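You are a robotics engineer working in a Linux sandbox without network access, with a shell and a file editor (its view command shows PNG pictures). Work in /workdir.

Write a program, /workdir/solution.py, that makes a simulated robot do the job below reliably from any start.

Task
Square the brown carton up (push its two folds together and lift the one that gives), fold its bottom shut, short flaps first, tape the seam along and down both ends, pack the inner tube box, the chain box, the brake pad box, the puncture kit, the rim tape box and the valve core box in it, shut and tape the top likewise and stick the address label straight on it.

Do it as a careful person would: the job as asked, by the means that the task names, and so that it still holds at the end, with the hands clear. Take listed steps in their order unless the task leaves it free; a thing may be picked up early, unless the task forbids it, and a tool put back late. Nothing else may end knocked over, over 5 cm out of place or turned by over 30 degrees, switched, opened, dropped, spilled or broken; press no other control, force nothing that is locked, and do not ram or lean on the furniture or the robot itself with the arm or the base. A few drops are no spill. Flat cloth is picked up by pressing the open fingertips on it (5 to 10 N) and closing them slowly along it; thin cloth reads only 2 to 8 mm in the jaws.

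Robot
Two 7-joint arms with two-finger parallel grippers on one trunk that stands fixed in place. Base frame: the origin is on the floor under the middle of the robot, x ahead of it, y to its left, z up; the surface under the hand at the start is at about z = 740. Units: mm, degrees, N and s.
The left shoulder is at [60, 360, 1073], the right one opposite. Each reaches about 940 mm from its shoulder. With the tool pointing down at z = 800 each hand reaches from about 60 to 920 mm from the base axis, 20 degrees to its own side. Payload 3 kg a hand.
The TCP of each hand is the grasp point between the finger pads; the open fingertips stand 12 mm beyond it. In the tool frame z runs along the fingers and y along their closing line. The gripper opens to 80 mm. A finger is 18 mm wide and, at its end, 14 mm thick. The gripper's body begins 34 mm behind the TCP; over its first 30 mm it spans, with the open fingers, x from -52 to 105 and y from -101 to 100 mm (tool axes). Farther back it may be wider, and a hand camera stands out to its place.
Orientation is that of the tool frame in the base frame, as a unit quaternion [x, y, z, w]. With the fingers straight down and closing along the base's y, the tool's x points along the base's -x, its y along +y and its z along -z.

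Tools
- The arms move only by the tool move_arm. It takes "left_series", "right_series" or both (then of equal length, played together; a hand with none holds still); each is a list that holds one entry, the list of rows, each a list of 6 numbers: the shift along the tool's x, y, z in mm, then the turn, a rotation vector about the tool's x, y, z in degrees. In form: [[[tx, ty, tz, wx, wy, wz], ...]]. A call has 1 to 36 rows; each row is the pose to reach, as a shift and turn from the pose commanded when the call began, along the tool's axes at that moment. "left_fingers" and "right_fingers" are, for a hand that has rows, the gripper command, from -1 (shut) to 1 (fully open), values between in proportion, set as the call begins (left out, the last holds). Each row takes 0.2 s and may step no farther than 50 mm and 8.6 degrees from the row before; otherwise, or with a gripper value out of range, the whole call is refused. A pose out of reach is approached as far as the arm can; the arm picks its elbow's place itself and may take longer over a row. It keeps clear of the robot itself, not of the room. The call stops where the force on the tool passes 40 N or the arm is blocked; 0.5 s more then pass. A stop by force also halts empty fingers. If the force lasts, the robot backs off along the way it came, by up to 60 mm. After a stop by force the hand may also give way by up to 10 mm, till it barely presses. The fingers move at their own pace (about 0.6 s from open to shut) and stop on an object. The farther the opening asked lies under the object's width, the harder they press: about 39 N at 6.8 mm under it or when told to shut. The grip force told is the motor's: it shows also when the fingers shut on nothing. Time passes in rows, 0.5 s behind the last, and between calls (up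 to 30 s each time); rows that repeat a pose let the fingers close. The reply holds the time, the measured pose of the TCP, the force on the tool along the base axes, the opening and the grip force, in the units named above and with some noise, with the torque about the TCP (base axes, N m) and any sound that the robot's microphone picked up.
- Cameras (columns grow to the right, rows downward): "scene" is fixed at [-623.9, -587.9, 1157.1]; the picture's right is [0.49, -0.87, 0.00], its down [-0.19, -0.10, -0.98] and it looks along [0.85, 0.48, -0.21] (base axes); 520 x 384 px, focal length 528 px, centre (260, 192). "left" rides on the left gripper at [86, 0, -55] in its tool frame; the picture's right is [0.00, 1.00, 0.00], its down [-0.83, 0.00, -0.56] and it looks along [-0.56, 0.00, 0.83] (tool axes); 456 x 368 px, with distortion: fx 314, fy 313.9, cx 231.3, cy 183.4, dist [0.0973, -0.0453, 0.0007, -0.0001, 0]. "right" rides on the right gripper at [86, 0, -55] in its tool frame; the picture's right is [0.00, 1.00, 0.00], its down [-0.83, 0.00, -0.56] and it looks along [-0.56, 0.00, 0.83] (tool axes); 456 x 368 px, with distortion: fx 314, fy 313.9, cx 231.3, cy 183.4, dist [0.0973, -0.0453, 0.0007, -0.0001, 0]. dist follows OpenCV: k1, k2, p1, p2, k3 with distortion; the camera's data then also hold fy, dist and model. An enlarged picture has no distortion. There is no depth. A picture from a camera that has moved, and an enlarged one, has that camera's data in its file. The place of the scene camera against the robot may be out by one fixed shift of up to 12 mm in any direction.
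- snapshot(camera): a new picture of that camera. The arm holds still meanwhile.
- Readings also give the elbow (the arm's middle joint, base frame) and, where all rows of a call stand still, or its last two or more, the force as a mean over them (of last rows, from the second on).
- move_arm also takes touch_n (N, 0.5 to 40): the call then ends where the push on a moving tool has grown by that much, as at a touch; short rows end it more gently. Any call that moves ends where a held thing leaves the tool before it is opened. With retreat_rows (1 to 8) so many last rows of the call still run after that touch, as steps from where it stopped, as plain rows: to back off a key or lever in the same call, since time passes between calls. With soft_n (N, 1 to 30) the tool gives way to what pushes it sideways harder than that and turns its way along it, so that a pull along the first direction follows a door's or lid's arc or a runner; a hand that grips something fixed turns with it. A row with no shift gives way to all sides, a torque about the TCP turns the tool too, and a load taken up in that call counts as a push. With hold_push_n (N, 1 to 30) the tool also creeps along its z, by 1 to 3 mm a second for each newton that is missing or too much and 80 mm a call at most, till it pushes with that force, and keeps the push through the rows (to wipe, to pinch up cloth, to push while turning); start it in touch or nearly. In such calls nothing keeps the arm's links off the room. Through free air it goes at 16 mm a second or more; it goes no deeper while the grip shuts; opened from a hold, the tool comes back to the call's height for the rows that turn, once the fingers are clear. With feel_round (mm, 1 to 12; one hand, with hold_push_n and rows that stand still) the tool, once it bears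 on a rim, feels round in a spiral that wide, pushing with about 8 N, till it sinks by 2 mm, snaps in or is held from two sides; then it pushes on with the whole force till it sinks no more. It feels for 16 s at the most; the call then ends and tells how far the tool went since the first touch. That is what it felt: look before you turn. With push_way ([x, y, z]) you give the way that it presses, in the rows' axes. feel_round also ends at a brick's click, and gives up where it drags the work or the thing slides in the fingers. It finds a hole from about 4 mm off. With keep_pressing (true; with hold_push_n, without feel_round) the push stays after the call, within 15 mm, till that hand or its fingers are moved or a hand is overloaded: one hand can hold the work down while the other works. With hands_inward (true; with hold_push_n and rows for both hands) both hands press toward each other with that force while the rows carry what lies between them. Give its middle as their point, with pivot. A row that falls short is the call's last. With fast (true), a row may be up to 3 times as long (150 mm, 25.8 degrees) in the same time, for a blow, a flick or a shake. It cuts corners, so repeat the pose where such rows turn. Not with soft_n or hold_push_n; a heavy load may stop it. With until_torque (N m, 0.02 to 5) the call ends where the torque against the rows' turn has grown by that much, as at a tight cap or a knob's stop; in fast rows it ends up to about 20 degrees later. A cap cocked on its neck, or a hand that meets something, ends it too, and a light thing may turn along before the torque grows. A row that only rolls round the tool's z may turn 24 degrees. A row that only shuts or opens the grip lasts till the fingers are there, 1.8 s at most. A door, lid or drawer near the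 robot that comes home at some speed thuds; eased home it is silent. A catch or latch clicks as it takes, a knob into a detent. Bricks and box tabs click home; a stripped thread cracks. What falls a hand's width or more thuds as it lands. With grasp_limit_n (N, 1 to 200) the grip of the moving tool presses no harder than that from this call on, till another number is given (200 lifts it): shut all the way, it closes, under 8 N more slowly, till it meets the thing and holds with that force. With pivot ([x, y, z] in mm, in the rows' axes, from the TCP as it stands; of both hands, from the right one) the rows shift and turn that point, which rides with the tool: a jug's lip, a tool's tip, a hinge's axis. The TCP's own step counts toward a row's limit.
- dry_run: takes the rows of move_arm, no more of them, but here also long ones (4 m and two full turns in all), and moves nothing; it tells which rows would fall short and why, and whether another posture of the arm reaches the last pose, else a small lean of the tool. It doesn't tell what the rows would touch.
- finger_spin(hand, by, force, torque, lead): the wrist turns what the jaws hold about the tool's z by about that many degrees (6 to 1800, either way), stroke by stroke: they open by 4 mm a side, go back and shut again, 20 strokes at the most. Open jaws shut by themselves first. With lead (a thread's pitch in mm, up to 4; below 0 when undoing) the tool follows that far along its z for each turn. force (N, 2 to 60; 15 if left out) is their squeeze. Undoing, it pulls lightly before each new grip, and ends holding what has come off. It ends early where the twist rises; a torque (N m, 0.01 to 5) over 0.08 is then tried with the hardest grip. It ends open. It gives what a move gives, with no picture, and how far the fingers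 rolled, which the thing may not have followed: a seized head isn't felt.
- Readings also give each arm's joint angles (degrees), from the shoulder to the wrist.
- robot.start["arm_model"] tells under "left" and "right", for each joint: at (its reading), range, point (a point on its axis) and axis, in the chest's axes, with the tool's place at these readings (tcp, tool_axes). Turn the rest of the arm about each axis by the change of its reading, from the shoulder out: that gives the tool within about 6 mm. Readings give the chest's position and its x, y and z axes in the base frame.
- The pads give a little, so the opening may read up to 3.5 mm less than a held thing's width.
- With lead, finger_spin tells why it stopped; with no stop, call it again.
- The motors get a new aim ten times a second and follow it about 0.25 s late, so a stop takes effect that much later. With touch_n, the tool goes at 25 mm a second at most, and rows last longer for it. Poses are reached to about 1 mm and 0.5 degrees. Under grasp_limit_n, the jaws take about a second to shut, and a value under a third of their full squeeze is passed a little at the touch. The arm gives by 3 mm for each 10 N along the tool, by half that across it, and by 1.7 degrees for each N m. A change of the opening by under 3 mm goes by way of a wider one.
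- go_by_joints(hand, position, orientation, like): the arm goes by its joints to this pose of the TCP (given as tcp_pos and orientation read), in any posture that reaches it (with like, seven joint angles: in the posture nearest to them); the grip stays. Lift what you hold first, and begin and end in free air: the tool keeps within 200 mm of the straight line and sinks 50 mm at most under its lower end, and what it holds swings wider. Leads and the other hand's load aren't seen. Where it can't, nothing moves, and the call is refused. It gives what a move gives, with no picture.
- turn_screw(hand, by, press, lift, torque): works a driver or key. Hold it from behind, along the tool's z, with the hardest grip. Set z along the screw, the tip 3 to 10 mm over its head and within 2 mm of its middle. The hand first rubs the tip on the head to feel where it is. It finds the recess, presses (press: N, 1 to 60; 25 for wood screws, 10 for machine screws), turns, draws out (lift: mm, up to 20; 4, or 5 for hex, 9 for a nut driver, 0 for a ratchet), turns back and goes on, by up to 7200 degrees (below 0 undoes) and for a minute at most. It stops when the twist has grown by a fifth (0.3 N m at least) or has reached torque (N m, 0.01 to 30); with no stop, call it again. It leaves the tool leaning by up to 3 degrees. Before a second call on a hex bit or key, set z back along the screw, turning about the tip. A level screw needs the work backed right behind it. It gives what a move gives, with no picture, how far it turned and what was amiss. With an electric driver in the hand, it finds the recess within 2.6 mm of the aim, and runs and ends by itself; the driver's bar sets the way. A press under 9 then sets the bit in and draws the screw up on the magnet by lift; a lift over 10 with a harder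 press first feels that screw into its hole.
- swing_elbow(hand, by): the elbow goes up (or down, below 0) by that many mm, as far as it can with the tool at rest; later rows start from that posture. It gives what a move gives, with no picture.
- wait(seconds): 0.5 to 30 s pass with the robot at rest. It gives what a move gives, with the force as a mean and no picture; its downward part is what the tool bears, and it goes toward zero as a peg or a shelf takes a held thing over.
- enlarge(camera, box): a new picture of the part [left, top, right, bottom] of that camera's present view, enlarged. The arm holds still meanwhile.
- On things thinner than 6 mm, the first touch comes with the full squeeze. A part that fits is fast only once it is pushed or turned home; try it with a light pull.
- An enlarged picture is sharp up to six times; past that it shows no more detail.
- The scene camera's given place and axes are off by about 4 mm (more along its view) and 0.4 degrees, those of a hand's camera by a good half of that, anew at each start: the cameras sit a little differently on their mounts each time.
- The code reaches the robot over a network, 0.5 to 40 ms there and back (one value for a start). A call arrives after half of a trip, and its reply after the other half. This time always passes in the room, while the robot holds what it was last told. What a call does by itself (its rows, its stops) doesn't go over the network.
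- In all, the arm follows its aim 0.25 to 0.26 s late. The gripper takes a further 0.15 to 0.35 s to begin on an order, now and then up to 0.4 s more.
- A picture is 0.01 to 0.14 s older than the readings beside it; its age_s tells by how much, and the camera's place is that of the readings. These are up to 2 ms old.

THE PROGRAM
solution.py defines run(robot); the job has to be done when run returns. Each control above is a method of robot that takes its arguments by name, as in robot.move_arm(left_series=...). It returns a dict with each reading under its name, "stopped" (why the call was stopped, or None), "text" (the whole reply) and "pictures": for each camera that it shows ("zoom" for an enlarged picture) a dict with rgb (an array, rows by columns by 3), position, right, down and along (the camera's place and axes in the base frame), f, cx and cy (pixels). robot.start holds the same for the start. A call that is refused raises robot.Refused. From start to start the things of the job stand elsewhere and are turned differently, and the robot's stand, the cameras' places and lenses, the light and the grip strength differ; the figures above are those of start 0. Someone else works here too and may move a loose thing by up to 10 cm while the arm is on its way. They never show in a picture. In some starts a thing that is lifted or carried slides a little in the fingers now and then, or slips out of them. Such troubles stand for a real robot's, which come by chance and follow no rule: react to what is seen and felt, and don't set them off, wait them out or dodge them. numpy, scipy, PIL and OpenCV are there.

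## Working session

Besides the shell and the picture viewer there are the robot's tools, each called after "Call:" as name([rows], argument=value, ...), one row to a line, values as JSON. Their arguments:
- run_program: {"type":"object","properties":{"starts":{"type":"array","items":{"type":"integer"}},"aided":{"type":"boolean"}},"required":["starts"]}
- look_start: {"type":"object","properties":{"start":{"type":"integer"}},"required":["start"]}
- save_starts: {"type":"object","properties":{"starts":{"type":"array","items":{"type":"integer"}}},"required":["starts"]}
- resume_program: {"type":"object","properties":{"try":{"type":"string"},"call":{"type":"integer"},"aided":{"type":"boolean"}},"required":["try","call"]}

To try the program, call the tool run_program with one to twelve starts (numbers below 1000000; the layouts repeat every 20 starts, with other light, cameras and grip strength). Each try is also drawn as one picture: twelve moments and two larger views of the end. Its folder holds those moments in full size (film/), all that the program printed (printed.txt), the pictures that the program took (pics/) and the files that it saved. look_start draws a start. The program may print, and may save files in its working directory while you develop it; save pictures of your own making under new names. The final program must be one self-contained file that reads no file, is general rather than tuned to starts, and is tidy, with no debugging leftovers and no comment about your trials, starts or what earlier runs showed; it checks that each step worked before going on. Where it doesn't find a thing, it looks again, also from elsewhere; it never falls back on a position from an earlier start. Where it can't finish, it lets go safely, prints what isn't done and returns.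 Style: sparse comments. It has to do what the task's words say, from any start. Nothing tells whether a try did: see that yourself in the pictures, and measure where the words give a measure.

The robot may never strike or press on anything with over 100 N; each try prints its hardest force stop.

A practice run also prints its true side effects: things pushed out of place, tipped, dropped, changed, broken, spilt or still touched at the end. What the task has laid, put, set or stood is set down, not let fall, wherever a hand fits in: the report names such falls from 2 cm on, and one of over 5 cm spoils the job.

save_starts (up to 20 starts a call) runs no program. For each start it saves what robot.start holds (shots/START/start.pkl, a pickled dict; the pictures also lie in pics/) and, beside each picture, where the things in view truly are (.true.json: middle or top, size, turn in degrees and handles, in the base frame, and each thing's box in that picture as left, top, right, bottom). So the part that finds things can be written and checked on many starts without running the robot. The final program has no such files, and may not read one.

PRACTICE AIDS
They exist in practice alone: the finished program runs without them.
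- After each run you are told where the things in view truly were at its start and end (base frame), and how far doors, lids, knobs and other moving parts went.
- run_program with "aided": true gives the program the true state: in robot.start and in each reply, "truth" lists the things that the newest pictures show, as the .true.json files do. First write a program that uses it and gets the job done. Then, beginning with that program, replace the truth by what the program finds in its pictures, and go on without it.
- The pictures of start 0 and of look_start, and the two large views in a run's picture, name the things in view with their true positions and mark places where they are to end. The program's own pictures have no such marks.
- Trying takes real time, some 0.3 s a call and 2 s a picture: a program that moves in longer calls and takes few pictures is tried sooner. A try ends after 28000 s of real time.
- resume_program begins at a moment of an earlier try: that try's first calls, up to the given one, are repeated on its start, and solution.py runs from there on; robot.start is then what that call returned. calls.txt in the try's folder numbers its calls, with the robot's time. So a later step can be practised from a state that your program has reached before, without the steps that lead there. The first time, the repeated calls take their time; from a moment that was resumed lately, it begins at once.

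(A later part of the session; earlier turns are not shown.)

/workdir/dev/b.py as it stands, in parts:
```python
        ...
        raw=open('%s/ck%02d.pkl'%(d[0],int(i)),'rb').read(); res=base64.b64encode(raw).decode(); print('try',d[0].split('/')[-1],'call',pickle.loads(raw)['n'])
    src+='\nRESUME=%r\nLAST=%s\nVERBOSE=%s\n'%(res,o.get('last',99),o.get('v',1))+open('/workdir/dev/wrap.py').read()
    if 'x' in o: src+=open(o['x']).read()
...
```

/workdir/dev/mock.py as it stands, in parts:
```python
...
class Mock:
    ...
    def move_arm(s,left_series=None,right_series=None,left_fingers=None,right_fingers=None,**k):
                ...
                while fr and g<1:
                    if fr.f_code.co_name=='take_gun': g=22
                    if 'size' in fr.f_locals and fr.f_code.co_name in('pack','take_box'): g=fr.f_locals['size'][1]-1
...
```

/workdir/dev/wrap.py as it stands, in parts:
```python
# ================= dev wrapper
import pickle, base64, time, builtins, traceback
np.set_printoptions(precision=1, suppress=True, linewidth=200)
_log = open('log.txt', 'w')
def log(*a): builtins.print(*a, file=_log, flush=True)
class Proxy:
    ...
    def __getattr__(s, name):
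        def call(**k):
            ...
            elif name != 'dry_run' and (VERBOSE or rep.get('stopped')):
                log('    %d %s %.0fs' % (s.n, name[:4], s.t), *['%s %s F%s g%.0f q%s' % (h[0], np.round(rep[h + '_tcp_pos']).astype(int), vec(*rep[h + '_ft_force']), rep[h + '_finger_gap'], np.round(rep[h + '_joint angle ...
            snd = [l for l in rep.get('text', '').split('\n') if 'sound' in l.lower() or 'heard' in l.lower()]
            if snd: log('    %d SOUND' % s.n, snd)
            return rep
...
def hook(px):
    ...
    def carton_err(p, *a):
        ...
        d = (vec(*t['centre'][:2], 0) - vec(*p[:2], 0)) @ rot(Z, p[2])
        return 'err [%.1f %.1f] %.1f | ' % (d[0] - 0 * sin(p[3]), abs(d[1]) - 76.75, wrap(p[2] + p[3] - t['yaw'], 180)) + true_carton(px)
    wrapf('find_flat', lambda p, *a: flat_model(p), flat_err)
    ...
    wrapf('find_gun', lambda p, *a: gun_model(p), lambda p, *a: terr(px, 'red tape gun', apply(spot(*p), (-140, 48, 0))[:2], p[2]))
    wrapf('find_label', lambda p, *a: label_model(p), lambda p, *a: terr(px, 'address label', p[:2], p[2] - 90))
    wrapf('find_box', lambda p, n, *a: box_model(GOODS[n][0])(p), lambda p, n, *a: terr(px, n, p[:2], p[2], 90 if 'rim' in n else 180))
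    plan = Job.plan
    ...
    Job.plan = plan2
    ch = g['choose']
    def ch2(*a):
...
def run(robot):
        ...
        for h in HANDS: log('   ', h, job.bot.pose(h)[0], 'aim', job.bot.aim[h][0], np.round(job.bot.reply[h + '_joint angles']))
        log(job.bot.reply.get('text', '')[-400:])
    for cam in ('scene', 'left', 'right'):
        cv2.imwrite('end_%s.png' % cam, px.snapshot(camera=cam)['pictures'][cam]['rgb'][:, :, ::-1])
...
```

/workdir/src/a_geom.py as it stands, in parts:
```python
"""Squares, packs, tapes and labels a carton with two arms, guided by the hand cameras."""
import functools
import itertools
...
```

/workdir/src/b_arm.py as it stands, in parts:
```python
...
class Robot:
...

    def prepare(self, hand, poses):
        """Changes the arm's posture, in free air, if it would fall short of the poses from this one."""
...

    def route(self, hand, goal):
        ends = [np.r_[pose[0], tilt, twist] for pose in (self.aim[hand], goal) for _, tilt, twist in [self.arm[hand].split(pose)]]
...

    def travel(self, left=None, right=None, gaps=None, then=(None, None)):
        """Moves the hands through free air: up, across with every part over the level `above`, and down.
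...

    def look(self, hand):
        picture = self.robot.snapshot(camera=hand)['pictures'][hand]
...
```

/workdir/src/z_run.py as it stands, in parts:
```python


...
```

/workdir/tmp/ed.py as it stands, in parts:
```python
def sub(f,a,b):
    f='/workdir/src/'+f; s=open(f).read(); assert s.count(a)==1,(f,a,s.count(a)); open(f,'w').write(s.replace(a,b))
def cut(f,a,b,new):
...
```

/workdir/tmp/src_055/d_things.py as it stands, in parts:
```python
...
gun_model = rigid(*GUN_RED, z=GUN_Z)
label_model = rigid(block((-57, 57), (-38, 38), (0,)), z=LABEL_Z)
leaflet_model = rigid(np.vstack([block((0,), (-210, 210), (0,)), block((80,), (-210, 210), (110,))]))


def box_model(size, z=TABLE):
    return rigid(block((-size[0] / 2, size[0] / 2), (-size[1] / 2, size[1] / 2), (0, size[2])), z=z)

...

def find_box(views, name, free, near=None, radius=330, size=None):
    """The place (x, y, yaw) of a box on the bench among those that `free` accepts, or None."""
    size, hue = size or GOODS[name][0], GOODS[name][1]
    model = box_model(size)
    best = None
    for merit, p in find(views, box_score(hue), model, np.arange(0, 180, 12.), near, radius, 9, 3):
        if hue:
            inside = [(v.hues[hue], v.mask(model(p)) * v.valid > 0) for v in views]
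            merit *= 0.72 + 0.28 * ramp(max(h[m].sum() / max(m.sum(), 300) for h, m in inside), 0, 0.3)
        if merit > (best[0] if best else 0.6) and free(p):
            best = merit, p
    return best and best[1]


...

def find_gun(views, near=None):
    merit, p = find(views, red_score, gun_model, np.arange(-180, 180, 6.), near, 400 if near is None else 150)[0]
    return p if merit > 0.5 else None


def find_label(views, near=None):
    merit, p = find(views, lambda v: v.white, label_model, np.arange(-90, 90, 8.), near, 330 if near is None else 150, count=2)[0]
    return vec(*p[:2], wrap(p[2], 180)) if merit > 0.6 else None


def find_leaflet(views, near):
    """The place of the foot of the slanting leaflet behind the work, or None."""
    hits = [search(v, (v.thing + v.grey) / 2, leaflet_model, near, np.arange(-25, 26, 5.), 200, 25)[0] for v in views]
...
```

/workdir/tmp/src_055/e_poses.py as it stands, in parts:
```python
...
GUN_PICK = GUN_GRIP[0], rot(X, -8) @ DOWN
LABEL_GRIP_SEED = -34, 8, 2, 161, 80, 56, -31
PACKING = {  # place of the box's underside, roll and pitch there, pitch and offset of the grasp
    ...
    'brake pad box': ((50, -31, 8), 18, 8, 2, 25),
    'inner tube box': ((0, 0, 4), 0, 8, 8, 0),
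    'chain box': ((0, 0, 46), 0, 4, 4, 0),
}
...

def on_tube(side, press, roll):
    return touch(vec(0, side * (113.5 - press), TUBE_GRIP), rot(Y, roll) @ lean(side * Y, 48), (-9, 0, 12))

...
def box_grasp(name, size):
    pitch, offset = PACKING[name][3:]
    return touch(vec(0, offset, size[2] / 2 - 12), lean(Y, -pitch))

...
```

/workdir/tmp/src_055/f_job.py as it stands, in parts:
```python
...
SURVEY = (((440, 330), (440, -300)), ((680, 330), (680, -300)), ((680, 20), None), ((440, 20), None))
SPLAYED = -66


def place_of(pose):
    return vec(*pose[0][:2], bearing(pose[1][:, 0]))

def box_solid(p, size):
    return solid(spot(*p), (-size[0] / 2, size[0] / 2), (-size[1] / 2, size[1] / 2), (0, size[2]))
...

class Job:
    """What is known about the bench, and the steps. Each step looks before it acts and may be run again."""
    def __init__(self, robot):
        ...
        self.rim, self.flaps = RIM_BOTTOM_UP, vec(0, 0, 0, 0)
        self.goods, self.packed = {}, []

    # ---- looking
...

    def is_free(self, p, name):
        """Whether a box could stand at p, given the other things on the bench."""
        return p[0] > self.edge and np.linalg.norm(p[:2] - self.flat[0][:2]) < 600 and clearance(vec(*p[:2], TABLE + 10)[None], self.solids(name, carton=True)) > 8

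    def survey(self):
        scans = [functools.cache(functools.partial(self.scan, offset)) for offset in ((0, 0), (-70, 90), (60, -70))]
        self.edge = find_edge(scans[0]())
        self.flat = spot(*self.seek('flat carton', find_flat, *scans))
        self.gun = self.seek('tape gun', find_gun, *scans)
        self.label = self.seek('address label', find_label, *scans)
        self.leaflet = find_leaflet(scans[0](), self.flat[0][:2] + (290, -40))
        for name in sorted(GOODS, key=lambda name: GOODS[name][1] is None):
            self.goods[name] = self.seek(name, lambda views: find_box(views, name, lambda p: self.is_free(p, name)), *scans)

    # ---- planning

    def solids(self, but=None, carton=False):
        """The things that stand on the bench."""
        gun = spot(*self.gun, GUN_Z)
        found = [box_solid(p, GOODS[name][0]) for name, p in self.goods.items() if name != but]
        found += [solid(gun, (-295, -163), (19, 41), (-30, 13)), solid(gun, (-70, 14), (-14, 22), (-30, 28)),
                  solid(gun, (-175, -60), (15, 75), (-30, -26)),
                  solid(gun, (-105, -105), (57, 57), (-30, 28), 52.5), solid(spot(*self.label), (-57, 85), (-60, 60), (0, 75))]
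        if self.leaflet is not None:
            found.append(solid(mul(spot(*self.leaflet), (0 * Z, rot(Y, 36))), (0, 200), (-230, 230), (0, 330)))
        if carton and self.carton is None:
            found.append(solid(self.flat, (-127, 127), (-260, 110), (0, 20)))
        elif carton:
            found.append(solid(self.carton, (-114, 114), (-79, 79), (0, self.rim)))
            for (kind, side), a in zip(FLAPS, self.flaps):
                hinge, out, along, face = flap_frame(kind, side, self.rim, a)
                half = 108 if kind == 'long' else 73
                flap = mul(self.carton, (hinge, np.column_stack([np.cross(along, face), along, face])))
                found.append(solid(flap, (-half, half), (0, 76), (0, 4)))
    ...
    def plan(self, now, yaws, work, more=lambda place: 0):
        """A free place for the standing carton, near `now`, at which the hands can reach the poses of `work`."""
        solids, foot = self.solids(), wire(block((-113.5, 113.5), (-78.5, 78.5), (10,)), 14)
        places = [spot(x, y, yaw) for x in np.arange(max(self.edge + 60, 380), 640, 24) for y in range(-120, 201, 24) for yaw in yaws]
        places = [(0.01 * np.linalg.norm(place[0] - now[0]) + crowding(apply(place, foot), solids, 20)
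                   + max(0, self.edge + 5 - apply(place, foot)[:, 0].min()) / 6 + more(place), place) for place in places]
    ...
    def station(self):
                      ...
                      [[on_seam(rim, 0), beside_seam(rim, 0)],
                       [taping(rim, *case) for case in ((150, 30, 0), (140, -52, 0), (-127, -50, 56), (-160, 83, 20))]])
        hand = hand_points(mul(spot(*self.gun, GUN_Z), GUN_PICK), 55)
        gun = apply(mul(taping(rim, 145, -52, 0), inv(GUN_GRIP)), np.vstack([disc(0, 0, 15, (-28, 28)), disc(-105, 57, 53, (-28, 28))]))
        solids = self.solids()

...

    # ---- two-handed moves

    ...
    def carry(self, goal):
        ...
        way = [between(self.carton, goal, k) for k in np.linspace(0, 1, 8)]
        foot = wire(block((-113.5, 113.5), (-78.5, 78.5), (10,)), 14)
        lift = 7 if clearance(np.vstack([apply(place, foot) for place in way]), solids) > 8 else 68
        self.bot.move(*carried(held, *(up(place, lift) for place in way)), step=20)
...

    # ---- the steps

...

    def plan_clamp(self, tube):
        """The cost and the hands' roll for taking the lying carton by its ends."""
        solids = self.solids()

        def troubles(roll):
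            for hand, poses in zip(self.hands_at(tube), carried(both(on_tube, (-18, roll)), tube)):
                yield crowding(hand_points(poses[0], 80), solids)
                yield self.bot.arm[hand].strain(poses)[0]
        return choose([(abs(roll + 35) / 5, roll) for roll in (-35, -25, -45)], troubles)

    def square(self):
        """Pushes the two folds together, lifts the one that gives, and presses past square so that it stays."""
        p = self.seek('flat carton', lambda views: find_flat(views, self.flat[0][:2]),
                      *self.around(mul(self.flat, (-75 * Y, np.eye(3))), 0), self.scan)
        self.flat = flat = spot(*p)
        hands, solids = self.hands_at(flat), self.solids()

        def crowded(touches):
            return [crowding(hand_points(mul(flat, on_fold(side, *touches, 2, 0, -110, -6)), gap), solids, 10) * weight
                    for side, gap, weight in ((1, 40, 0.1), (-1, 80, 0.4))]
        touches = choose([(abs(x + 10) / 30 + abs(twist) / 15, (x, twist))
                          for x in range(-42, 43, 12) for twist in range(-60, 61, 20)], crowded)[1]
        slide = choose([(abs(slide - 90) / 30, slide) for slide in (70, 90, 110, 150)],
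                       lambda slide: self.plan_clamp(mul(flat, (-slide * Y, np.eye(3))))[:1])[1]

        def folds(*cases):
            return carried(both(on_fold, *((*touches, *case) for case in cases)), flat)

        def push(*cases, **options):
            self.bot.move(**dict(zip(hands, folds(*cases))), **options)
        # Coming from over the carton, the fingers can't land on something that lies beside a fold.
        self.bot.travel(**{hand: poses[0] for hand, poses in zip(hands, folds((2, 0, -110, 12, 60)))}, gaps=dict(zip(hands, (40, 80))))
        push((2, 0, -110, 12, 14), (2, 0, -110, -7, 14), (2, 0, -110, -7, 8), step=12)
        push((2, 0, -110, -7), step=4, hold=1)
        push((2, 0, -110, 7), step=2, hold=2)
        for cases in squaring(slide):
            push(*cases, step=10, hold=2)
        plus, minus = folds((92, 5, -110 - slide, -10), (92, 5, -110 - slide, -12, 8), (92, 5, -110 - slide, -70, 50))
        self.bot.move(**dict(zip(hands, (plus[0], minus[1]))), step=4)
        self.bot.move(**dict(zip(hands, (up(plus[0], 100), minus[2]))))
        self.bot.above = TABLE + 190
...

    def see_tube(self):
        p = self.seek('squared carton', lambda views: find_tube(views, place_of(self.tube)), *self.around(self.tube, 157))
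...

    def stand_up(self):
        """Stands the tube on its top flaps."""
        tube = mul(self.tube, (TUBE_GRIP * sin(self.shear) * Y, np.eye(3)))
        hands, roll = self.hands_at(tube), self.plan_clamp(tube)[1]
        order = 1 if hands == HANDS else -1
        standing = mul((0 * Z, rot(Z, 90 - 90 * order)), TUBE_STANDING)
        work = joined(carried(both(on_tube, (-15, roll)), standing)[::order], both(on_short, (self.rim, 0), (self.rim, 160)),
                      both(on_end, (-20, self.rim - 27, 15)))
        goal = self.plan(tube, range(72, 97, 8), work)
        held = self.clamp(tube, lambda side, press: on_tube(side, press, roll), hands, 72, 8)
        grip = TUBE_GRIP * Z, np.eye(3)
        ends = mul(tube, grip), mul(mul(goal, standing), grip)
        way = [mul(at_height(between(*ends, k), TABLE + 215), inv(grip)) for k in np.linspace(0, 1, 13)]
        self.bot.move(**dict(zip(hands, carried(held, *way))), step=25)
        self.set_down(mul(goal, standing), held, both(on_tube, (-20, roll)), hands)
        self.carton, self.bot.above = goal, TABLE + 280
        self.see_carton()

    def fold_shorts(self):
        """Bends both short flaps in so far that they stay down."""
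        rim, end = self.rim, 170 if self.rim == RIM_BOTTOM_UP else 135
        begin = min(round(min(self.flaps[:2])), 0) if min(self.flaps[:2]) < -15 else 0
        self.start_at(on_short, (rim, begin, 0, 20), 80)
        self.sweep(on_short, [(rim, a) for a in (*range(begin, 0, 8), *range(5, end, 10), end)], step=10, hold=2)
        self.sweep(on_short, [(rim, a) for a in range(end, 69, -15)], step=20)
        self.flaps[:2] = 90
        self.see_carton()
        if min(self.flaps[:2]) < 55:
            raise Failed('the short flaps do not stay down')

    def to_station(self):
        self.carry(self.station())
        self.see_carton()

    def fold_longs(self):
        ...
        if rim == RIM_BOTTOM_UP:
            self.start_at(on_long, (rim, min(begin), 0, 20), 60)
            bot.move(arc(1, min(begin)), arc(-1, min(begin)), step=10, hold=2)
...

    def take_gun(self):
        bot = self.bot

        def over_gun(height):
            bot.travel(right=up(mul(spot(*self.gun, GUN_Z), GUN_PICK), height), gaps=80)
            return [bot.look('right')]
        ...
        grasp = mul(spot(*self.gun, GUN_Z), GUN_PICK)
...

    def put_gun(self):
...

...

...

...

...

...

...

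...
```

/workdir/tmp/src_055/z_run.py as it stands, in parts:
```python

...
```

```bash
cd /workdir; python3 - <<'E'
exec(open('/workdir/tmp/ed.py').read())
B='b_arm.py'
cut(B,"    def prepare(self","    def route(self",'''    def prepare(self, ways):
        """Changes the posture of an arm, in free air, that would fall short of its poses from the present one."""
        text = self.robot.dry_run(**{hand + '_series': self.series(hand, poses) for hand, poses in ways.items()})['text']
        for hand, poses in ways.items():
            if f'{hand} hand would fall short' in text:
                q, strain = self.arm[hand].solve(poses)
                try:
                    self.go(hand, up(self.aim[hand], 30), q[strain.argmax()])
                except Failed:
                    if self.reply['stopped']:
                        raise

''')
cut(B,"    def travel(self","    def look(self",'''    def travel(self, left=None, right=None, gaps=None, then=None):
        """Moves the hands through free air: up, across with every part over the level `above`, and down.

        then: by hand, equally many poses that have to be reached afterwards."""
        goals = {hand: goal for hand, goal in zip(HANDS, (left, right)) if goal is not None}
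        for hand in goals:
            self.settle(hand)
        turn = max(angle(self.aim[hand][1].T @ goal[1]) for hand, goal in goals.items())
        if turn > 10 or any(np.hypot(*(goal[0] - self.aim[hand][0])[:2]) > 25 for hand, goal in goals.items()):
            ways = {hand: self.route(hand, goal) for hand, goal in goals.items()}
            if len(ways) == 2 and turn > 20:
                # The hands turn only while they are well apart.
                apart = [(apply(a, -70 * Z) - apply(b, -70 * Z)) * (1, 1, 0) for a, b in zip(*ways.values())]
                push = [unit(d) * max(0, 320 - np.linalg.norm(d)) / 2 for d in apart]
                ways = {hand: [way[0], *(shift(pose, side * d) for pose, d in zip(way, push)), way[-1]]
                        for (hand, way), side in zip(ways.items(), (1, -1))}
            try:
                self.move(**ways, gaps=gaps, step=48, turn=8.4)
            except Failed:
                if self.reply['stopped']:
                    raise
                for hand, way in ways.items():
                    self.go(hand, up(way[-2 if len(way) > 4 else -1], 40))
            gaps = None
        if then:
            self.prepare({hand: [goals[hand], *poses] for hand, poses in then.items()})
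        if gaps is not None or any(np.linalg.norm(goal[0] - self.aim[hand][0]) > 0.5 for hand, goal in goals.items()):
            self.move(**goals, gaps=gaps)

''')
P='e_poses.py'
sub(P,"((0, 0, 4), 0, 8, 8, 0)","((3, 0, 4), 0, 8, 8, 0)")
sub(P,"((0, 0, 46), 0, 4, 4, 0)","((3, 0, 46), 0, 4, 4, 0)")
sub(P,"def on_tube(side, press, roll):\n    return touch(vec(0, side * (113.5 - press), TUBE_GRIP), rot(Y, roll) @","def on_tube(side, press, rolls):\n    return touch(vec(0, side * (113.5 - press), TUBE_GRIP), rot(Y, rolls[side < 0]) @")
sub(P,"    return touch(vec(0, offset, size[2] / 2 - 12), lean(Y, -pitch))","    offset = np.clip(offset, 12 - size[0] / 2, size[0] / 2 - 12)\n    return touch(vec(0, offset, size[2] / 2 - 12), lean(Y, -pitch))")
sub(P,"LABEL_GRIP_SEED","PARKED = {'left': (vec(430, 400, 1080), DOWN), 'right': (vec(430, -400, 1080), DOWN)}\nLABEL_GRIP_SEED")
D='d_things.py'
sub(D,"label_model = rigid(block((-57, 57), (-38, 38), (0,)), z=LABEL_Z)\n","LABEL = block((-57, 57), (-38, 38), (0,))\n")
cut(D,"def find_gun","def find_leaflet",'''def find_gun(views, near=None):
    merit, p = find(views, red_score, gun_model, np.arange(-180, 180, 6.), near, 400 if near is None else 260)[0]
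    return p if merit > 0.5 else None


def find_label(views, near=None, z=LABEL_Z):
    radius = 330 if near is None else 100
    merit, p = find(views, lambda v: v.white, rigid(LABEL, z=z), np.arange(-90, 90, 8.), near, radius, count=2)[0]
    return vec(*p[:2], wrap(p[2], 180)) if merit > 0.6 else None


''')
sub(D,'''def find_box(views, name, free, near=None, radius=330, size=None):
    """The place (x, y, yaw) of a box on the bench among those that `free` accepts, or None."""
    size, hue = size or GOODS[name][0], GOODS[name][1]
    model = box_model(size)
    best = None
    for merit, p in find(views, box_score(hue), model, np.arange(0, 180, 12.), near, radius, 9, 3):
        if hue:
            inside = [(v.hues[hue], v.mask(model(p)) * v.valid > 0) for v in views]
            merit *= 0.72 + 0.28 * ramp(max(h[m].sum() / max(m.sum(), 300) for h, m in inside), 0, 0.3)
        if merit > (best[0] if best else 0.6) and free(p):
            best = merit, p
    return best and best[1]
''','''def find_box(views, name, free, near=None, tumbled=False):
    """A box on the bench as (x, y, yaw, long, wide, high), among the places that `free` accepts, or None."""
    (a, b, c), hue = GOODS[name]
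    best = 0.6, None
    for bias, size in ((1, (a, b, c)), (0.93, (a, c, b)), (0.87, (b, c, a)))[:3 if tumbled else 1]:
        model = box_model(size)
        for merit, p in find(views, box_score(hue), model, np.arange(0, 180, 12.), near, 330 if near is None else 240, 9, 3):
            if hue:
                inside = [(v.hues[hue], v.mask(model(p)) * v.valid > 0) for v in views]
                merit *= 0.72 + 0.28 * ramp(max(h[m].sum() / max(m.sum(), 300) for h, m in inside), 0, 0.3)
            if merit * bias > best[0] and free(p):
                best = merit * bias, vec(*p, *size)
    return best[1]
''')
sub(D,"def box_model(size, z=TABLE):","def box_model(size):")
sub(D,"(0, size[2])), z=z)","(0, size[2])))")

J='f_job.py'
cut(J,"def box_solid","def place_of" if False else "class Job",'''def box_solid(p):
    return solid(spot(*p[:3]), (-p[3] / 2, p[3] / 2), (-p[4] / 2, p[4] / 2), (0, p[5]))


def gun_grasp(p):
    return mul(spot(*p, GUN_Z), GUN_PICK)


''')
sub(J,"SPLAYED = -66\n","SPLAYED = -66\nFOOT = wire(block((-113.5, 113.5), (-78.5, 78.5), (10,)), 14)\n")
sub(J,"solids, foot = self.solids(), wire(block((-113.5, 113.5), (-78.5, 78.5), (10,)), 14)","solids = self.solids()")
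sub(J,"        foot = wire(block((-113.5, 113.5), (-78.5, 78.5), (10,)), 14)\n","")
s=open('/workdir/src/'+J).read().replace("apply(place, foot)","apply(place, FOOT)").replace("box_solid(p, GOODS[name][0]) for name, p in self.goods.items() if","box_solid(p) for name, p in self.goods.items() if").replace("[box_solid(p, GOODS[name][0]) for name, p in self.goods.items()]","[box_solid(p) for p in self.goods.values()]")
open('/workdir/src/'+J,'w').write(s)
sub(J,"        self.goods, self.packed = {}, []\n","        self.goods, self.fallen = {}, set()\n        self.gun_home = None\n        self.clamped, self.held = False, {}  # held: by hand, the pose and opening with which its load is put back\n")
cut(J,"    def is_free(self","    # ---- planning",'''    def is_free(self, p, name):
        """Whether a box could stand at p, given the other things on the bench."""
        return (p[0] > self.edge - 20 and np.linalg.norm(p[:2] - self.flat[0][:2]) < 620
                and clearance(vec(*p[:2], TABLE + 10)[None], self.solids(name, carton=True)) > 4)

    def close_in(self, what, hand, place, finder, grasp, height, gap):
        """Hovers over a loose thing until it is seen where it was expected, and returns its place."""
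        def hover(dz, opening):
            pose = grasp(place)
            over = up(pose, dz)
            while clearance(hand_points(over, opening), self.solids(what, carton=True)) < 0:
                over = up(over, 40)
            self.bot.travel(**{hand: over}, gaps=opening, then={hand: [pose]})
            return [self.bot.look(hand)]
        for _ in range(4):
            before, place = place, self.seek(what, lambda views: finder(views, place),
                                             lambda: hover(height, gap), lambda: hover(300, 80), self.scan)
            if np.linalg.norm(place[:2] - before[:2]) < 15:
                return place
        raise Failed(f'the {what} is not seen twice in one place')

    def survey(self):
        scans = [functools.cache(functools.partial(self.scan, offset)) for offset in ((0, 0), (-70, 90), (60, -70))]
        self.edge = find_edge(scans[0]())
        self.flat = spot(*self.seek('flat carton', find_flat, *scans))
        self.gun = self.seek('tape gun', find_gun, *scans)
        self.label = self.seek('address label', find_label, *scans)
        self.leaflet = find_leaflet(scans[0](), self.flat[0][:2] + (290, -40))
        self.goods = {}
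        for name in sorted(GOODS, key=lambda name: (GOODS[name][1] is None, -GOODS[name][0][0])):
            self.goods[name] = self.seek(name, lambda views: find_box(views, name, lambda p: self.is_free(p, name)), *scans)

''')
sub(J,'''        gun = spot(*self.gun, GUN_Z)
        found = [box_solid(p) for name, p in self.goods.items() if name != but]
        found += [solid(gun, (-295, -163), (19, 41), (-30, 13)), solid(gun, (-70, 14), (-14, 22), (-30, 28)),
                  solid(gun, (-175, -60), (15, 75), (-30, -26)),
                  solid(gun, (-105, -105), (57, 57), (-30, 28), 52.5), solid(spot(*self.label), (-57, 85), (-60, 60), (0, 75))]
''','''        gun = spot(*self.gun, GUN_Z)
        found = [box_solid(p) for name, p in self.goods.items() if name != but]
        found.append(solid(spot(*self.label), (-57, 85), (-60, 60), (0, 75)))
        if but != 'tape gun':
            found += [solid(gun, (-295, -163), (19, 41), (-30, 13)), solid(gun, (-70, 14), (-14, 22), (-30, 28)),
                      solid(gun, (-175, -60), (15, 75), (-30, -26)), solid(gun, (-105, -105), (57, 57), (-30, 28), 52.5)]
''')
sub(J,"hand_points(mul(spot(*self.gun, GUN_Z), GUN_PICK), 55)","hand_points(gun_grasp(self.gun), 55)")
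sub(J,"(-127, -50, 56), (-160","(-127, -60, 56), (-160")
cut(J,"    # ---- two-handed moves","    # ---- the steps",'''    # ---- taking and leaving things

    def clamp(self, carton, grip, later, hands=HANDS, gap=80, want=11):
        """Takes the carton between both hands with grip(side, press), and returns their poses in its frame."""
        def at(press):
            return dict(zip(hands, carried(both(grip, (press,)), carton)))
        self.bot.travel(**{hand: poses[0] for hand, poses in at(-18).items()}, gaps=gap,
                        then=dict(zip(hands, carried(both(grip, (2,)), carton, *later))))
        across, press = unit(grip(1, 0)[0] - grip(-1, 0)[0]) @ carton[1].T, 2
        while press < 16:
            self.bot.move(**at(press), step=8, hold=2)
            force = (self.bot.force(hands[0]) - self.bot.force(hands[1])) @ across / 2
            if force > want:
                self.clamped = True
                return both(grip, (press,))
            press += (want + 2.5 - force) / 3.2
        raise Failed('the hands do not get hold of the carton')

    def set_down(self, place, held, clear, hands=HANDS):
        self.bot.move(**dict(zip(hands, carried(held, up(place, 7)))), step=20)
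        self.bot.move(**dict(zip(hands, carried(held, place))), step=3, hold=1)
        self.clamped = False
        self.bot.move(**dict(zip(hands, carried(clear, place))), step=7)

    def carry(self, goal):
        def grip(side, press):
            return on_end(side, press, self.rim - 27, 15)
        way = [between(self.carton, goal, k) for k in np.linspace(0, 1, 8)]
        lift = 7 if clearance(np.vstack([apply(place, FOOT) for place in way]), self.solids()) > 8 else 68
        held = self.clamp(self.carton, grip, [up(way[4], lift), goal])
        self.bot.move(*carried(held, *(up(place, lift) for place in way)), step=20)
        self.carton = goal
        self.set_down(goal, held, both(grip, (-20,)))

    def sweep(self, pose, cases, **options):
        self.bot.move(*carried(both(pose, *cases), self.carton), **options)

    def start_at(self, pose, first, last, gap):
        begins, ends = zip(*carried(both(pose, first, last), self.carton))
        self.bot.travel(*begins, gaps=gap, then={hand: [end] for hand, end in zip(HANDS, ends)})

    def pick(self, what, hand, grasp, width, opening):
        bot = self.bot
        bot.travel(**{hand: up(grasp, 45)}, gaps=opening)
        bot.move(**{hand: grasp}, step=12)
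        bot.move(gaps={hand: 0}, hold=5)
        if abs(bot.gap(hand) - width) > 4.5:
            bot.move(gaps={hand: opening}, hold=3)
            raise Failed(f'the {what} is not in the hand')
        self.held[hand] = grasp, opening

    def put(self, hand, pose, opening, leeway=np.inf):
        """Lowers what the hand holds until it touches, and leaves it there."""
        bot = self.bot
        bot.travel(**{hand: up(pose, 28)}, then={hand: [pose]})
        bot.move(**{hand: up(pose, -10)}, step=4, touch_n=3.5)
        if bot.pose(hand)[0][2] - pose[0][2] > leeway:
            raise Failed('something is in the way')
        bot.move(gaps={hand: opening}, hold=3)
        del self.held[hand]
        bot.move(**{hand: up(bot.aim[hand], 110)}, step=30)

    def let_go(self):
        """Sets down what the hands hold and draws them back from the work."""
        bot = self.bot
        for hand in HANDS:
            bot.settle(hand)
        if self.clamped:
            self.clamped = False
            bot.move(*(up(bot.aim[hand], -200) for hand in HANDS), step=5, touch_n=6)
            apart = 22 * unit(bot.aim['left'][0] - bot.aim['right'][0])
            bot.move(shift(bot.aim['left'], apart), shift(bot.aim['right'], -apart), step=8)
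        back = [shift(pose, -20 * pose[1][:, 2] * (hand not in self.held)) for hand, pose in bot.aim.items()]
        bot.move(*([pose, at_height(pose, max(pose[0][2], bot.above + 40))] for pose in back), step=20)
        for hand, (grasp, opening) in list(self.held.items()):
            self.put(hand, grasp, opening)

''')
cut(J,"    def plan_clamp(self","    def see_tube",'''    def plan_clamp(self, tube):
        """The cost and the rolls of the two hands for taking the lying carton by its ends."""
        solids, plans = self.solids(), []
        for hand, side in zip(self.hands_at(tube), (1, -1)):
            def troubles(roll):
                pose = mul(tube, on_tube(side, -18, (roll, roll)))
                yield crowding(hand_points(pose, 72), solids)
                yield self.bot.arm[hand].strain([pose])[0]
            plans.append(choose([(abs(roll + 35) / 6, roll) for roll in (-35, -25, -15, -45)], troubles))
        costs, rolls = zip(*plans)
        return sum(costs), rolls

    def square(self):
        """Pushes the two folds together, lifts the one that gives, and presses past square so that it stays."""
        if self.tube is not None:
            p = find_tube(self.look_around(self.tube, 157), place_of(self.tube))
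            if p is not None and abs(p[3]) < 35:
                self.tube, self.shear = spot(*p[:3]), p[3]
                return
            self.tube = None
        p = self.seek('flat carton', lambda views: find_flat(views, self.flat[0][:2]),
                      *self.around(mul(self.flat, (-75 * Y, np.eye(3))), 0), self.scan)
        self.flat = flat = spot(*p)
        bot, hands, solids = self.bot, self.hands_at(flat), self.solids()

        def crowded(touches):
            return [crowding(hand_points(mul(flat, on_fold(side, *touches, 2, 0, -110, -6)), gap), solids, 10) * weight
                    for side, gap, weight in ((1, 40, 0.1), (-1, 80, 0.4))]
        touches = choose([(abs(x + 10) / 30 + abs(twist) / 15, (x, twist))
                          for x in range(-42, 43, 12) for twist in range(-60, 61, 20)], crowded)[1]
        slide = choose([(abs(slide - 90) / 30, slide) for slide in (70, 90, 110, 150)],
                       lambda slide: self.plan_clamp(mul(flat, (-slide * Y, np.eye(3))))[:1])[1]
        opening, lowering = squaring(slide)

        def folds(*cases):
            return dict(zip(hands, carried(both(on_fold, *((*touches, *case) for case in cases)), flat)))
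        # Coming from over the carton, the fingers can't land on something that lies beside a fold.
        bot.travel(**{hand: poses[0] for hand, poses in folds((2, 0, -110, 12, 60)).items()},
                   gaps=dict(zip(hands, (40, 80))), then=folds(*opening[::7]))
        seen, share = fit([(v, v.card, flat_model) for v in map(bot.look, HANDS)], p, (15, 15, 10))
        if share < 0.3 or np.linalg.norm(seen[:2] - p[:2]) > 12:
            raise Failed('the flat carton has been moved')
        bot.move(**folds((2, 0, -110, 12, 14), (2, 0, -110, -7, 14), (2, 0, -110, -7, 8)), step=12)
        bot.move(**folds((2, 0, -110, -7)), step=4, hold=1)
        bot.move(**folds((2, 0, -110, 7)), step=2, hold=2)
        self.tube, bot.above = mul(flat, (-slide * Y, np.eye(3))), TABLE + 190
        bot.move(**folds(*opening), step=10, hold=2)
        bot.move(**folds(*lowering), step=10, hold=2)
        plus, minus = folds((92, 5, -110 - slide, -10), (92, 5, -110 - slide, -12, 8), (92, 5, -110 - slide, -70, 50)).values()
        bot.move(**dict(zip(hands, (plus[0], minus[1]))), step=4)
        bot.move(**dict(zip(hands, (up(plus[0], 100), minus[2]))))
        self.see_tube()
        if abs(self.shear) > 35:
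            raise Failed('the carton does not stay open')

''')
cut(J,"    def stand_up(self","    def to_station",'''    def stand_up(self):
        """Stands the tube on its top flaps."""
        if self.carton is not None:
            return
        tube = mul(self.tube, (TUBE_GRIP * sin(self.shear) * Y, np.eye(3)))
        hands, rolls = self.hands_at(tube), self.plan_clamp(tube)[1]
        order = 1 if hands == HANDS else -1
        standing = mul((0 * Z, rot(Z, 90 - 90 * order)), TUBE_STANDING)
        work = joined(carried(both(on_tube, (-15, rolls)), standing)[::order], both(on_short, (self.rim, 0), (self.rim, 170)),
                      both(on_end, (-20, self.rim - 27, 15)))
        goal = self.plan(tube, range(72, 97, 8), work)
        grip = TUBE_GRIP * Z, np.eye(3)
        ends = mul(tube, grip), mul(mul(goal, standing), grip)
        way = [mul(at_height(between(*ends, k), TABLE + 215), inv(grip)) for k in np.linspace(0, 1, 13)]
        held = self.clamp(tube, lambda side, press: on_tube(side, press, rolls), [*way[::4], mul(goal, standing)], hands, 72, 8)
        self.bot.above = TABLE + 280
        self.bot.move(**dict(zip(hands, carried(held, *way))), step=25)
        self.carton = goal
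        self.set_down(mul(goal, standing), held, both(on_tube, (-20, rolls)), hands)
        self.see_carton()

    def fold_shorts(self):
        """Bends both short flaps in so far that they stay down."""
        rim, end = self.rim, 170 if self.rim == RIM_BOTTOM_UP else 135
        begin = round(min(self.flaps[:2])) if min(self.flaps[:2]) < -15 else 0
        self.start_at(on_short, (rim, begin, 0, 20), (rim, end), 80)
        self.sweep(on_short, [(rim, a) for a in (*range(begin, 0, 8), *range(5, end, 10), end)], step=10, hold=2)
        self.sweep(on_short, [(rim, a) for a in range(end, 69, -15)], step=20)
        self.flaps[:2] = 90 if rim == RIM_BOTTOM_UP else 70
        self.see_carton()
        if min(self.flaps[:2]) < 50:
            raise Failed('the short flaps do not stay down')

''')
sub(J,"self.start_at(on_long, (rim, min(begin), 0, 20), 60)","self.start_at(on_long, (rim, min(begin), 0, 20), (rim, 90), 60)")
sub(J,"self.start_at(in_flap, (kind, 0, 12), 26)","self.start_at(in_flap, (kind, 0, 12), (kind, end), 26)")
cut(J,"    def take_gun(self","    def hold_flaps",'''    def take_gun(self):
        self.gun = self.close_in('tape gun', 'right', self.gun, find_gun, gun_grasp, 110, 50)
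        if self.gun_home is None:
            self.gun_home = self.gun
        grasp = gun_grasp(self.gun)
        self.pick('tape gun', 'right', grasp, 22.5, 50)
        self.gun = self.gun_home
        self.held['right'] = gun_grasp(self.gun_home), 55
        self.bot.move(right=up(grasp, 60), step=15)
        self.bot.move(right=up(grasp, 300))

    def put_gun_back(self):
        if self.gun_home is None:
            return
        self.bot.travel(left=camera_pose(up(self.carton, 100)[0], Y, 36, 430))
        if 'right' not in self.held and self.gun is not self.gun_home:
            self.take_gun()
        if 'right' in self.held:
            self.bot.move(right=up(gun_grasp(self.gun), 300), step=30)
            self.put('right', *self.held['right'])
        self.gun_home = None

''')
sub(J,"for z in (-21, -27, -34, -42, -50):","for z in (-21, -27, -34, -42, -51, -60):")
cut(J,"        for tilt in (50, 44, 40","    def turn_over",'''        for tilt in (50, 44, 40, 36, 32, 28, 24, 20):
            force = roll((x, -60, tilt), turn=2)
            if bot.heard('snap'):
                break
            x += np.clip((5 + force[0]) / 1.6, -4, 0.7)
        roll((-160, -60, tilt), step=5)
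        roll((-160, 83, 20), step=15)
        bot.move(left=up(bot.aim['left'], 80))

    def tape(self):
        """Tapes the seam, unless the flaps are held shut already."""
        if min(self.flaps[2:]) < 78:
            self.take_gun()
            self.hold_flaps()
            self.lay_tape()
            self.flaps[:] = 90
        self.put_gun_back()
        self.see_carton()
        if min(self.flaps[2:]) < 78:
            raise Failed('the tape does not hold the flaps shut')

''')
sub(J,'''        rim, stay = RIM_UPRIGHT, (0 * Z, np.eye(3))
''','''        rim, stay = RIM_UPRIGHT, (0 * Z, np.eye(3))
        if self.rim == rim:
            return
''')
sub(J,"on_end(side, press, END_GRIP, 54))","on_end(side, press, END_GRIP, 54), [])")
sub(J,'''        self.set_down(mul(goal, (178 * Z, rot(X, 180))), *(both(on_end, (p, END_GRIP, 116)) for p in (press, -25)))
        self.carton, self.rim, self.flaps, self.bot.above = goal, rim, vec(0, 0, 0, 0), TABLE + 205
''','''        self.carton, self.rim, self.flaps, self.bot.above = goal, rim, vec(0, 0, 0, 0), TABLE + 205
        self.set_down(mul(goal, (178 * Z, rot(X, 180))), *(both(on_end, (p, END_GRIP, 116)) for p in (press, -25)))
''')
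cut(J,"    def plan_grasp(self","    def steps(self",'''    def plan_grasp(self, name, p):
        size, solids, arm = p[3:], self.solids(name, carton=True), self.bot.arm['left']
        turns = (0, 90, 180, 270) if size[0] == size[1] else (90, 270)
        options = [(abs(roll) / 4, mul((vec(*p[:2], TABLE + size[2] / 2), rot(Z, p[2] + turn) @ rot(Y, roll)), box_grasp(name, size)))
                   for turn in turns for roll in (0, -8, 8, -15, 15)]
        strain, twist = arm.strain([pose for _, pose in options]), arm.split(mul(self.carton, box_release(name, size)))[2]
        return choose([(cost + more + abs(arm.split(pose)[2] - twist) / 200, pose) for (cost, pose), more in zip(options, strain)],
                      lambda pose: [crowding(np.vstack([hand_points(up(pose, dz), size[1] + 14) for dz in (0, 30, 60, 90)]), solids, 8)])[1]

    def pack(self, name):
        bot, fallen = self.bot, name in self.fallen
        if np.linalg.norm(bot.aim['right'][0] - PARKED['right'][0]) > 20:
            bot.travel(right=PARKED['right'])
        try:
            p = self.close_in(name, 'left', self.goods[name], lambda views, near: find_box(views, name, lambda q: self.is_free(q, name), near, fallen),
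                              functools.partial(self.plan_grasp, name), 150 if fallen else 45, min(80, self.goods[name][4] + 16))
        except Failed:
            # What slipped over the open carton and is nowhere on the bench has fallen into it.
            if not fallen or bot.reply['stopped'] or np.linalg.norm(self.goods[name][:2] - self.carton[0][:2]) > 190:
                raise
        else:
            self.goods[name] = p
            self.pick(name, 'left', self.plan_grasp(name, p), p[4] - 1, p[4] + 16)
            self.put('left', mul(self.carton, box_release(name, p[3:])), p[4] + 8, 45)
        del self.goods[name]

    def take_label(self):
        bot = self.bot

        def over_label(distance):
            bot.travel(right=camera_pose(vec(*self.label[:2], LABEL_Z), -X, 25, distance), gaps=80)
            return [bot.look('right')]
        self.label = self.seek('address label', lambda views: find_label(views, self.label), lambda: over_label(260), lambda: over_label(400))
        end = mul(spot(*self.label, LABEL_Z), (-57 * X, np.eye(3)))

        def peel(*cases):
            return [mul(end, on_label((x, 0, z))) for x, z in cases]
        bot.go('right', shift(peel((0, 93))[0], -20 * Y), LABEL_GRIP_SEED)
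        bot.move(right=peel((-8, 23), (-4, 3), (14, 3)), gaps=44, step=15)
        for x, z, gap in ((14, 3, 24), (16, 9, 14), (19, 17, 8), (27, 28, 7), (29, 31, 0)):
            bot.move(right=peel((x, z)), gaps=gap, hold=2)
        bot.move(right=peel((28, 43), (40, 73), (60, 113), (60, 220)), step=10)

    def stick_label(self):
        """Lays the label along the seam, its far end first, and presses it down all along."""
        bot, carton, top = self.bot, self.carton, RIM_UPRIGHT + 3.5

        def lay(*cases):
            return [mul(carton, on_label((x, -33, top + z), curl)) for x, z, curl in cases]

        def press(x, dz):
            return mul(carton, rest(lean(Y, 50), -19, 19, vec(x, -22, top + dz), Z))
        self.take_label()
        bot.travel(left=mul(carton, (vec(25, 150, 210), lean(Y, 50))), gaps=10)
        bot.move(right=lay((1, 170, 52), (1, 100, 52)), step=25)
        bot.move(right=lay((1, 87, 52), (-23, 68, 54), (-36, 44, 58), (-40, 31, 58)), step=5, hold=1)
        bot.move(left=[mul(carton, (vec(25, 80, 170), lean(Y, 50))), press(25, 15)])
        bot.move(left=press(25, -4), step=5, hold=1)
        bot.move(gaps={'right': 26}, hold=2)
        bot.move(right=shift(bot.aim['right'], carton[1] @ (-20, -60, 2)), step=4)
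        bot.move(left=press(25, 60), right=up(bot.aim['right'], 150))
        self.rub_label()

    def rub_label(self):
        views = self.look_around(self.carton, self.rim)
        p = find_label(views, place_of(self.carton), TABLE + RIM_UPRIGHT + 3.5)
        if p is None:
            raise Failed('the label is not to be seen on the carton')
        label = spot(*p[:2], place_of(self.carton)[2], TABLE + RIM_UPRIGHT + 3.5)
        dabs = [mul(label, rest(lean(Y, 0), -19, 19, vec(x, 0, dz), Z)) for x in (36, 0, -36) for dz in (12, -4, -4, 12)]
        self.bot.travel(up(dabs[0], 30), PARKED['right'], gaps=10)
        for k in range(0, 12, 4):
            self.bot.move(left=dabs[k:k + 2], step=8, hold=1)
            self.bot.move(left=dabs[k + 3], step=8)
        self.see_carton()
        if abs(wrap(p[2] - place_of(self.carton)[2], 90)) > 8:
            raise Failed('the label is crooked')

    def recover(self, trouble):
        """Notes where a dropped thing has to be looked for, frees the hands and looks at the carton again."""
        if isinstance(trouble, Dropped):
            hand = 'left' if 'left hand' in str(trouble) else 'right'
            below = self.bot.pose(hand)
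            if self.held.pop(hand, None) and hand == 'right':
                self.gun = vec(*mul(below, inv(GUN_GRIP))[0][:2], self.gun[2])
            elif hand == 'left':
                name = next(name for name in GOODS if name in self.goods)
                self.goods[name][:2] = below[0][:2]
                self.fallen.add(name)
        self.let_go()
        if self.carton is not None:
            self.see_carton()
        elif self.tube is not None:
            with contextlib.suppress(Failed):
                self.see_tube()

    def attempt(self, name, step, tries=4):
        for left in reversed(range(tries)):
            try:
                return step()
            except Failed as trouble:
                print(f'{name}: {trouble}')
                self.recover(trouble)
                if not left:
                    raise

''')
sub('a_geom.py',"import functools","import contextlib\nimport functools")
E
cat > dev/mock_more.py <<'E'
Mock.dry_run=lambda s,**k:{'text':'every row is in reach','stopped':None}
G['find_box']=lambda v,n,free,*a,**k:(free(vec(*T[n]['centre'][:2],0)),vec(*T[n]['centre'][:2],T[n]['yaw'],*G['GOODS'][n][0]))[1]
G['find_label']=lambda v,near=None,z=815:vec(*l['centre'][:2],l['yaw']+90) if z==815 else vec(*near)
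G['fit']=lambda s,p,*a:(p,1)
E
sed -i "s/if fr.f_code.co_name=='take_gun': g=22/if fr.f_code.co_name=='pick': g=fr.f_locals['width']/" dev/mock.py
python3 - <<'E'
s=open('/workdir/dev/wrap.py').read()
s=s.replace("lambda p, *a: label_model(p)","lambda p, near=None, z=LABEL_Z: rigid(LABEL, z=z)(p)").replace("box_model(GOODS[n][0])(p)","box_model(p[3:])(p)")
s=s.replace("wrap(p[2] + p[3] - t['yaw'], 180)","wrap(p[2] - t['yaw'], 180)")
s=s.replace("            snd =","            if name == 'dry_run' and 'every row' not in rep['text']: log('    %d DRY' % s.n, rep['text'][:260])\n            snd =").replace("if snd: log","if snd and set(snd[0][7:].split(', ')) != {'rip'}: log")
s=s.replace("def log(*a)","def print(*a): builtins.print(*a); log('PRINT', *a)\ndef log(*a)")
s=s.replace("g%.0f q%s' % (h[0]","g%.0f%s %s' % (h[0]").replace("rep[h + '_finger_gap'], np.round","rep[h + '_finger_gap'], ' T%s' % np.round(100 * vec(*rep[h + '_torque']) @ Rotation.from_quat(rep[h + '_orientation']).as_matrix()).astype(int) if h == 'right' and 18 < rep[h + '_finger_gap'] < 25 else '', np.round")
s=s.replace("    ch = g['choose']","""    ft = g['fit']
    def fit2(sights, guess, spread, *a):
        r = ft(sights, guess, spread, *a)
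        if sys._getframe(1).f_code.co_name == 'square': log('  hover', r[0] - guess, 'share %.2f' % r[1]); shot(px, 'hover', [s[0] for s in sights], flat_model(r[0]))
        return r
    g['fit'] = fit2
    ch = g['choose']""").replace("import pickle,","import sys, pickle,")
s=s.replace("        log(job.bot.reply.get('text', '')[-400:])\n","")
open('/workdir/dev/wrap.py','w').write(s)
E
python3 dev/b.py v=1 && python3 dev/mock.py 2 | tail -8
```

```text
DONE 382 0.0
end 
calls 304 rows 2270 pics 54
```

```bash
cd /workdir; python3 - <<'E'
exec(open('/workdir/tmp/ed.py').read())
J='f_job.py'
cut(J,"        back = [shift(pose, -20","    # ---- the steps",'''        back = [shift(pose, -20 * pose[1][:, 2] * (hand not in self.held)) for hand, pose in bot.aim.items()]
        levels = bot.above + 40, bot.above + (200 if 'right' in self.held else 40)
        bot.move(*([pose, at_height(pose, max(pose[0][2], z))] for pose, z in zip(back, levels)), step=20)
        if 'left' in self.held:
            self.put('left', *self.held['left'])
        if 'right' in self.held:
            self.put_gun_back()

''')
sub(J,"        self.rub_label()\n","")
sub(J,"('stick the label on', self.stick_label)]","\n                ('stick the label on', self.stick_label), ('press the label down', self.rub_label)]")
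s=open('src/'+J).read().replace("self.tape), \n","self.tape),\n"); open('src/'+J,'w').write(s)
open('src/z_run.py','w').write('''

def run(robot):
    job = Job(robot)
    steps = job.steps()
    for done, (name, step) in enumerate(steps):
        try:
            job.attempt(name, step)
        except Failed as trouble:
            print(f'Stopped, because {trouble}. Not done:', '; '.join(name for name, _ in steps[done:]))
            return
    print('The carton is packed, taped and labelled.')
''')
E
python3 dev/b.py v=1 && python3 dev/mock.py 5 | tail -3
```

```text
DONE 385 0.0
end 
calls 307 rows 2269 pics 54
```

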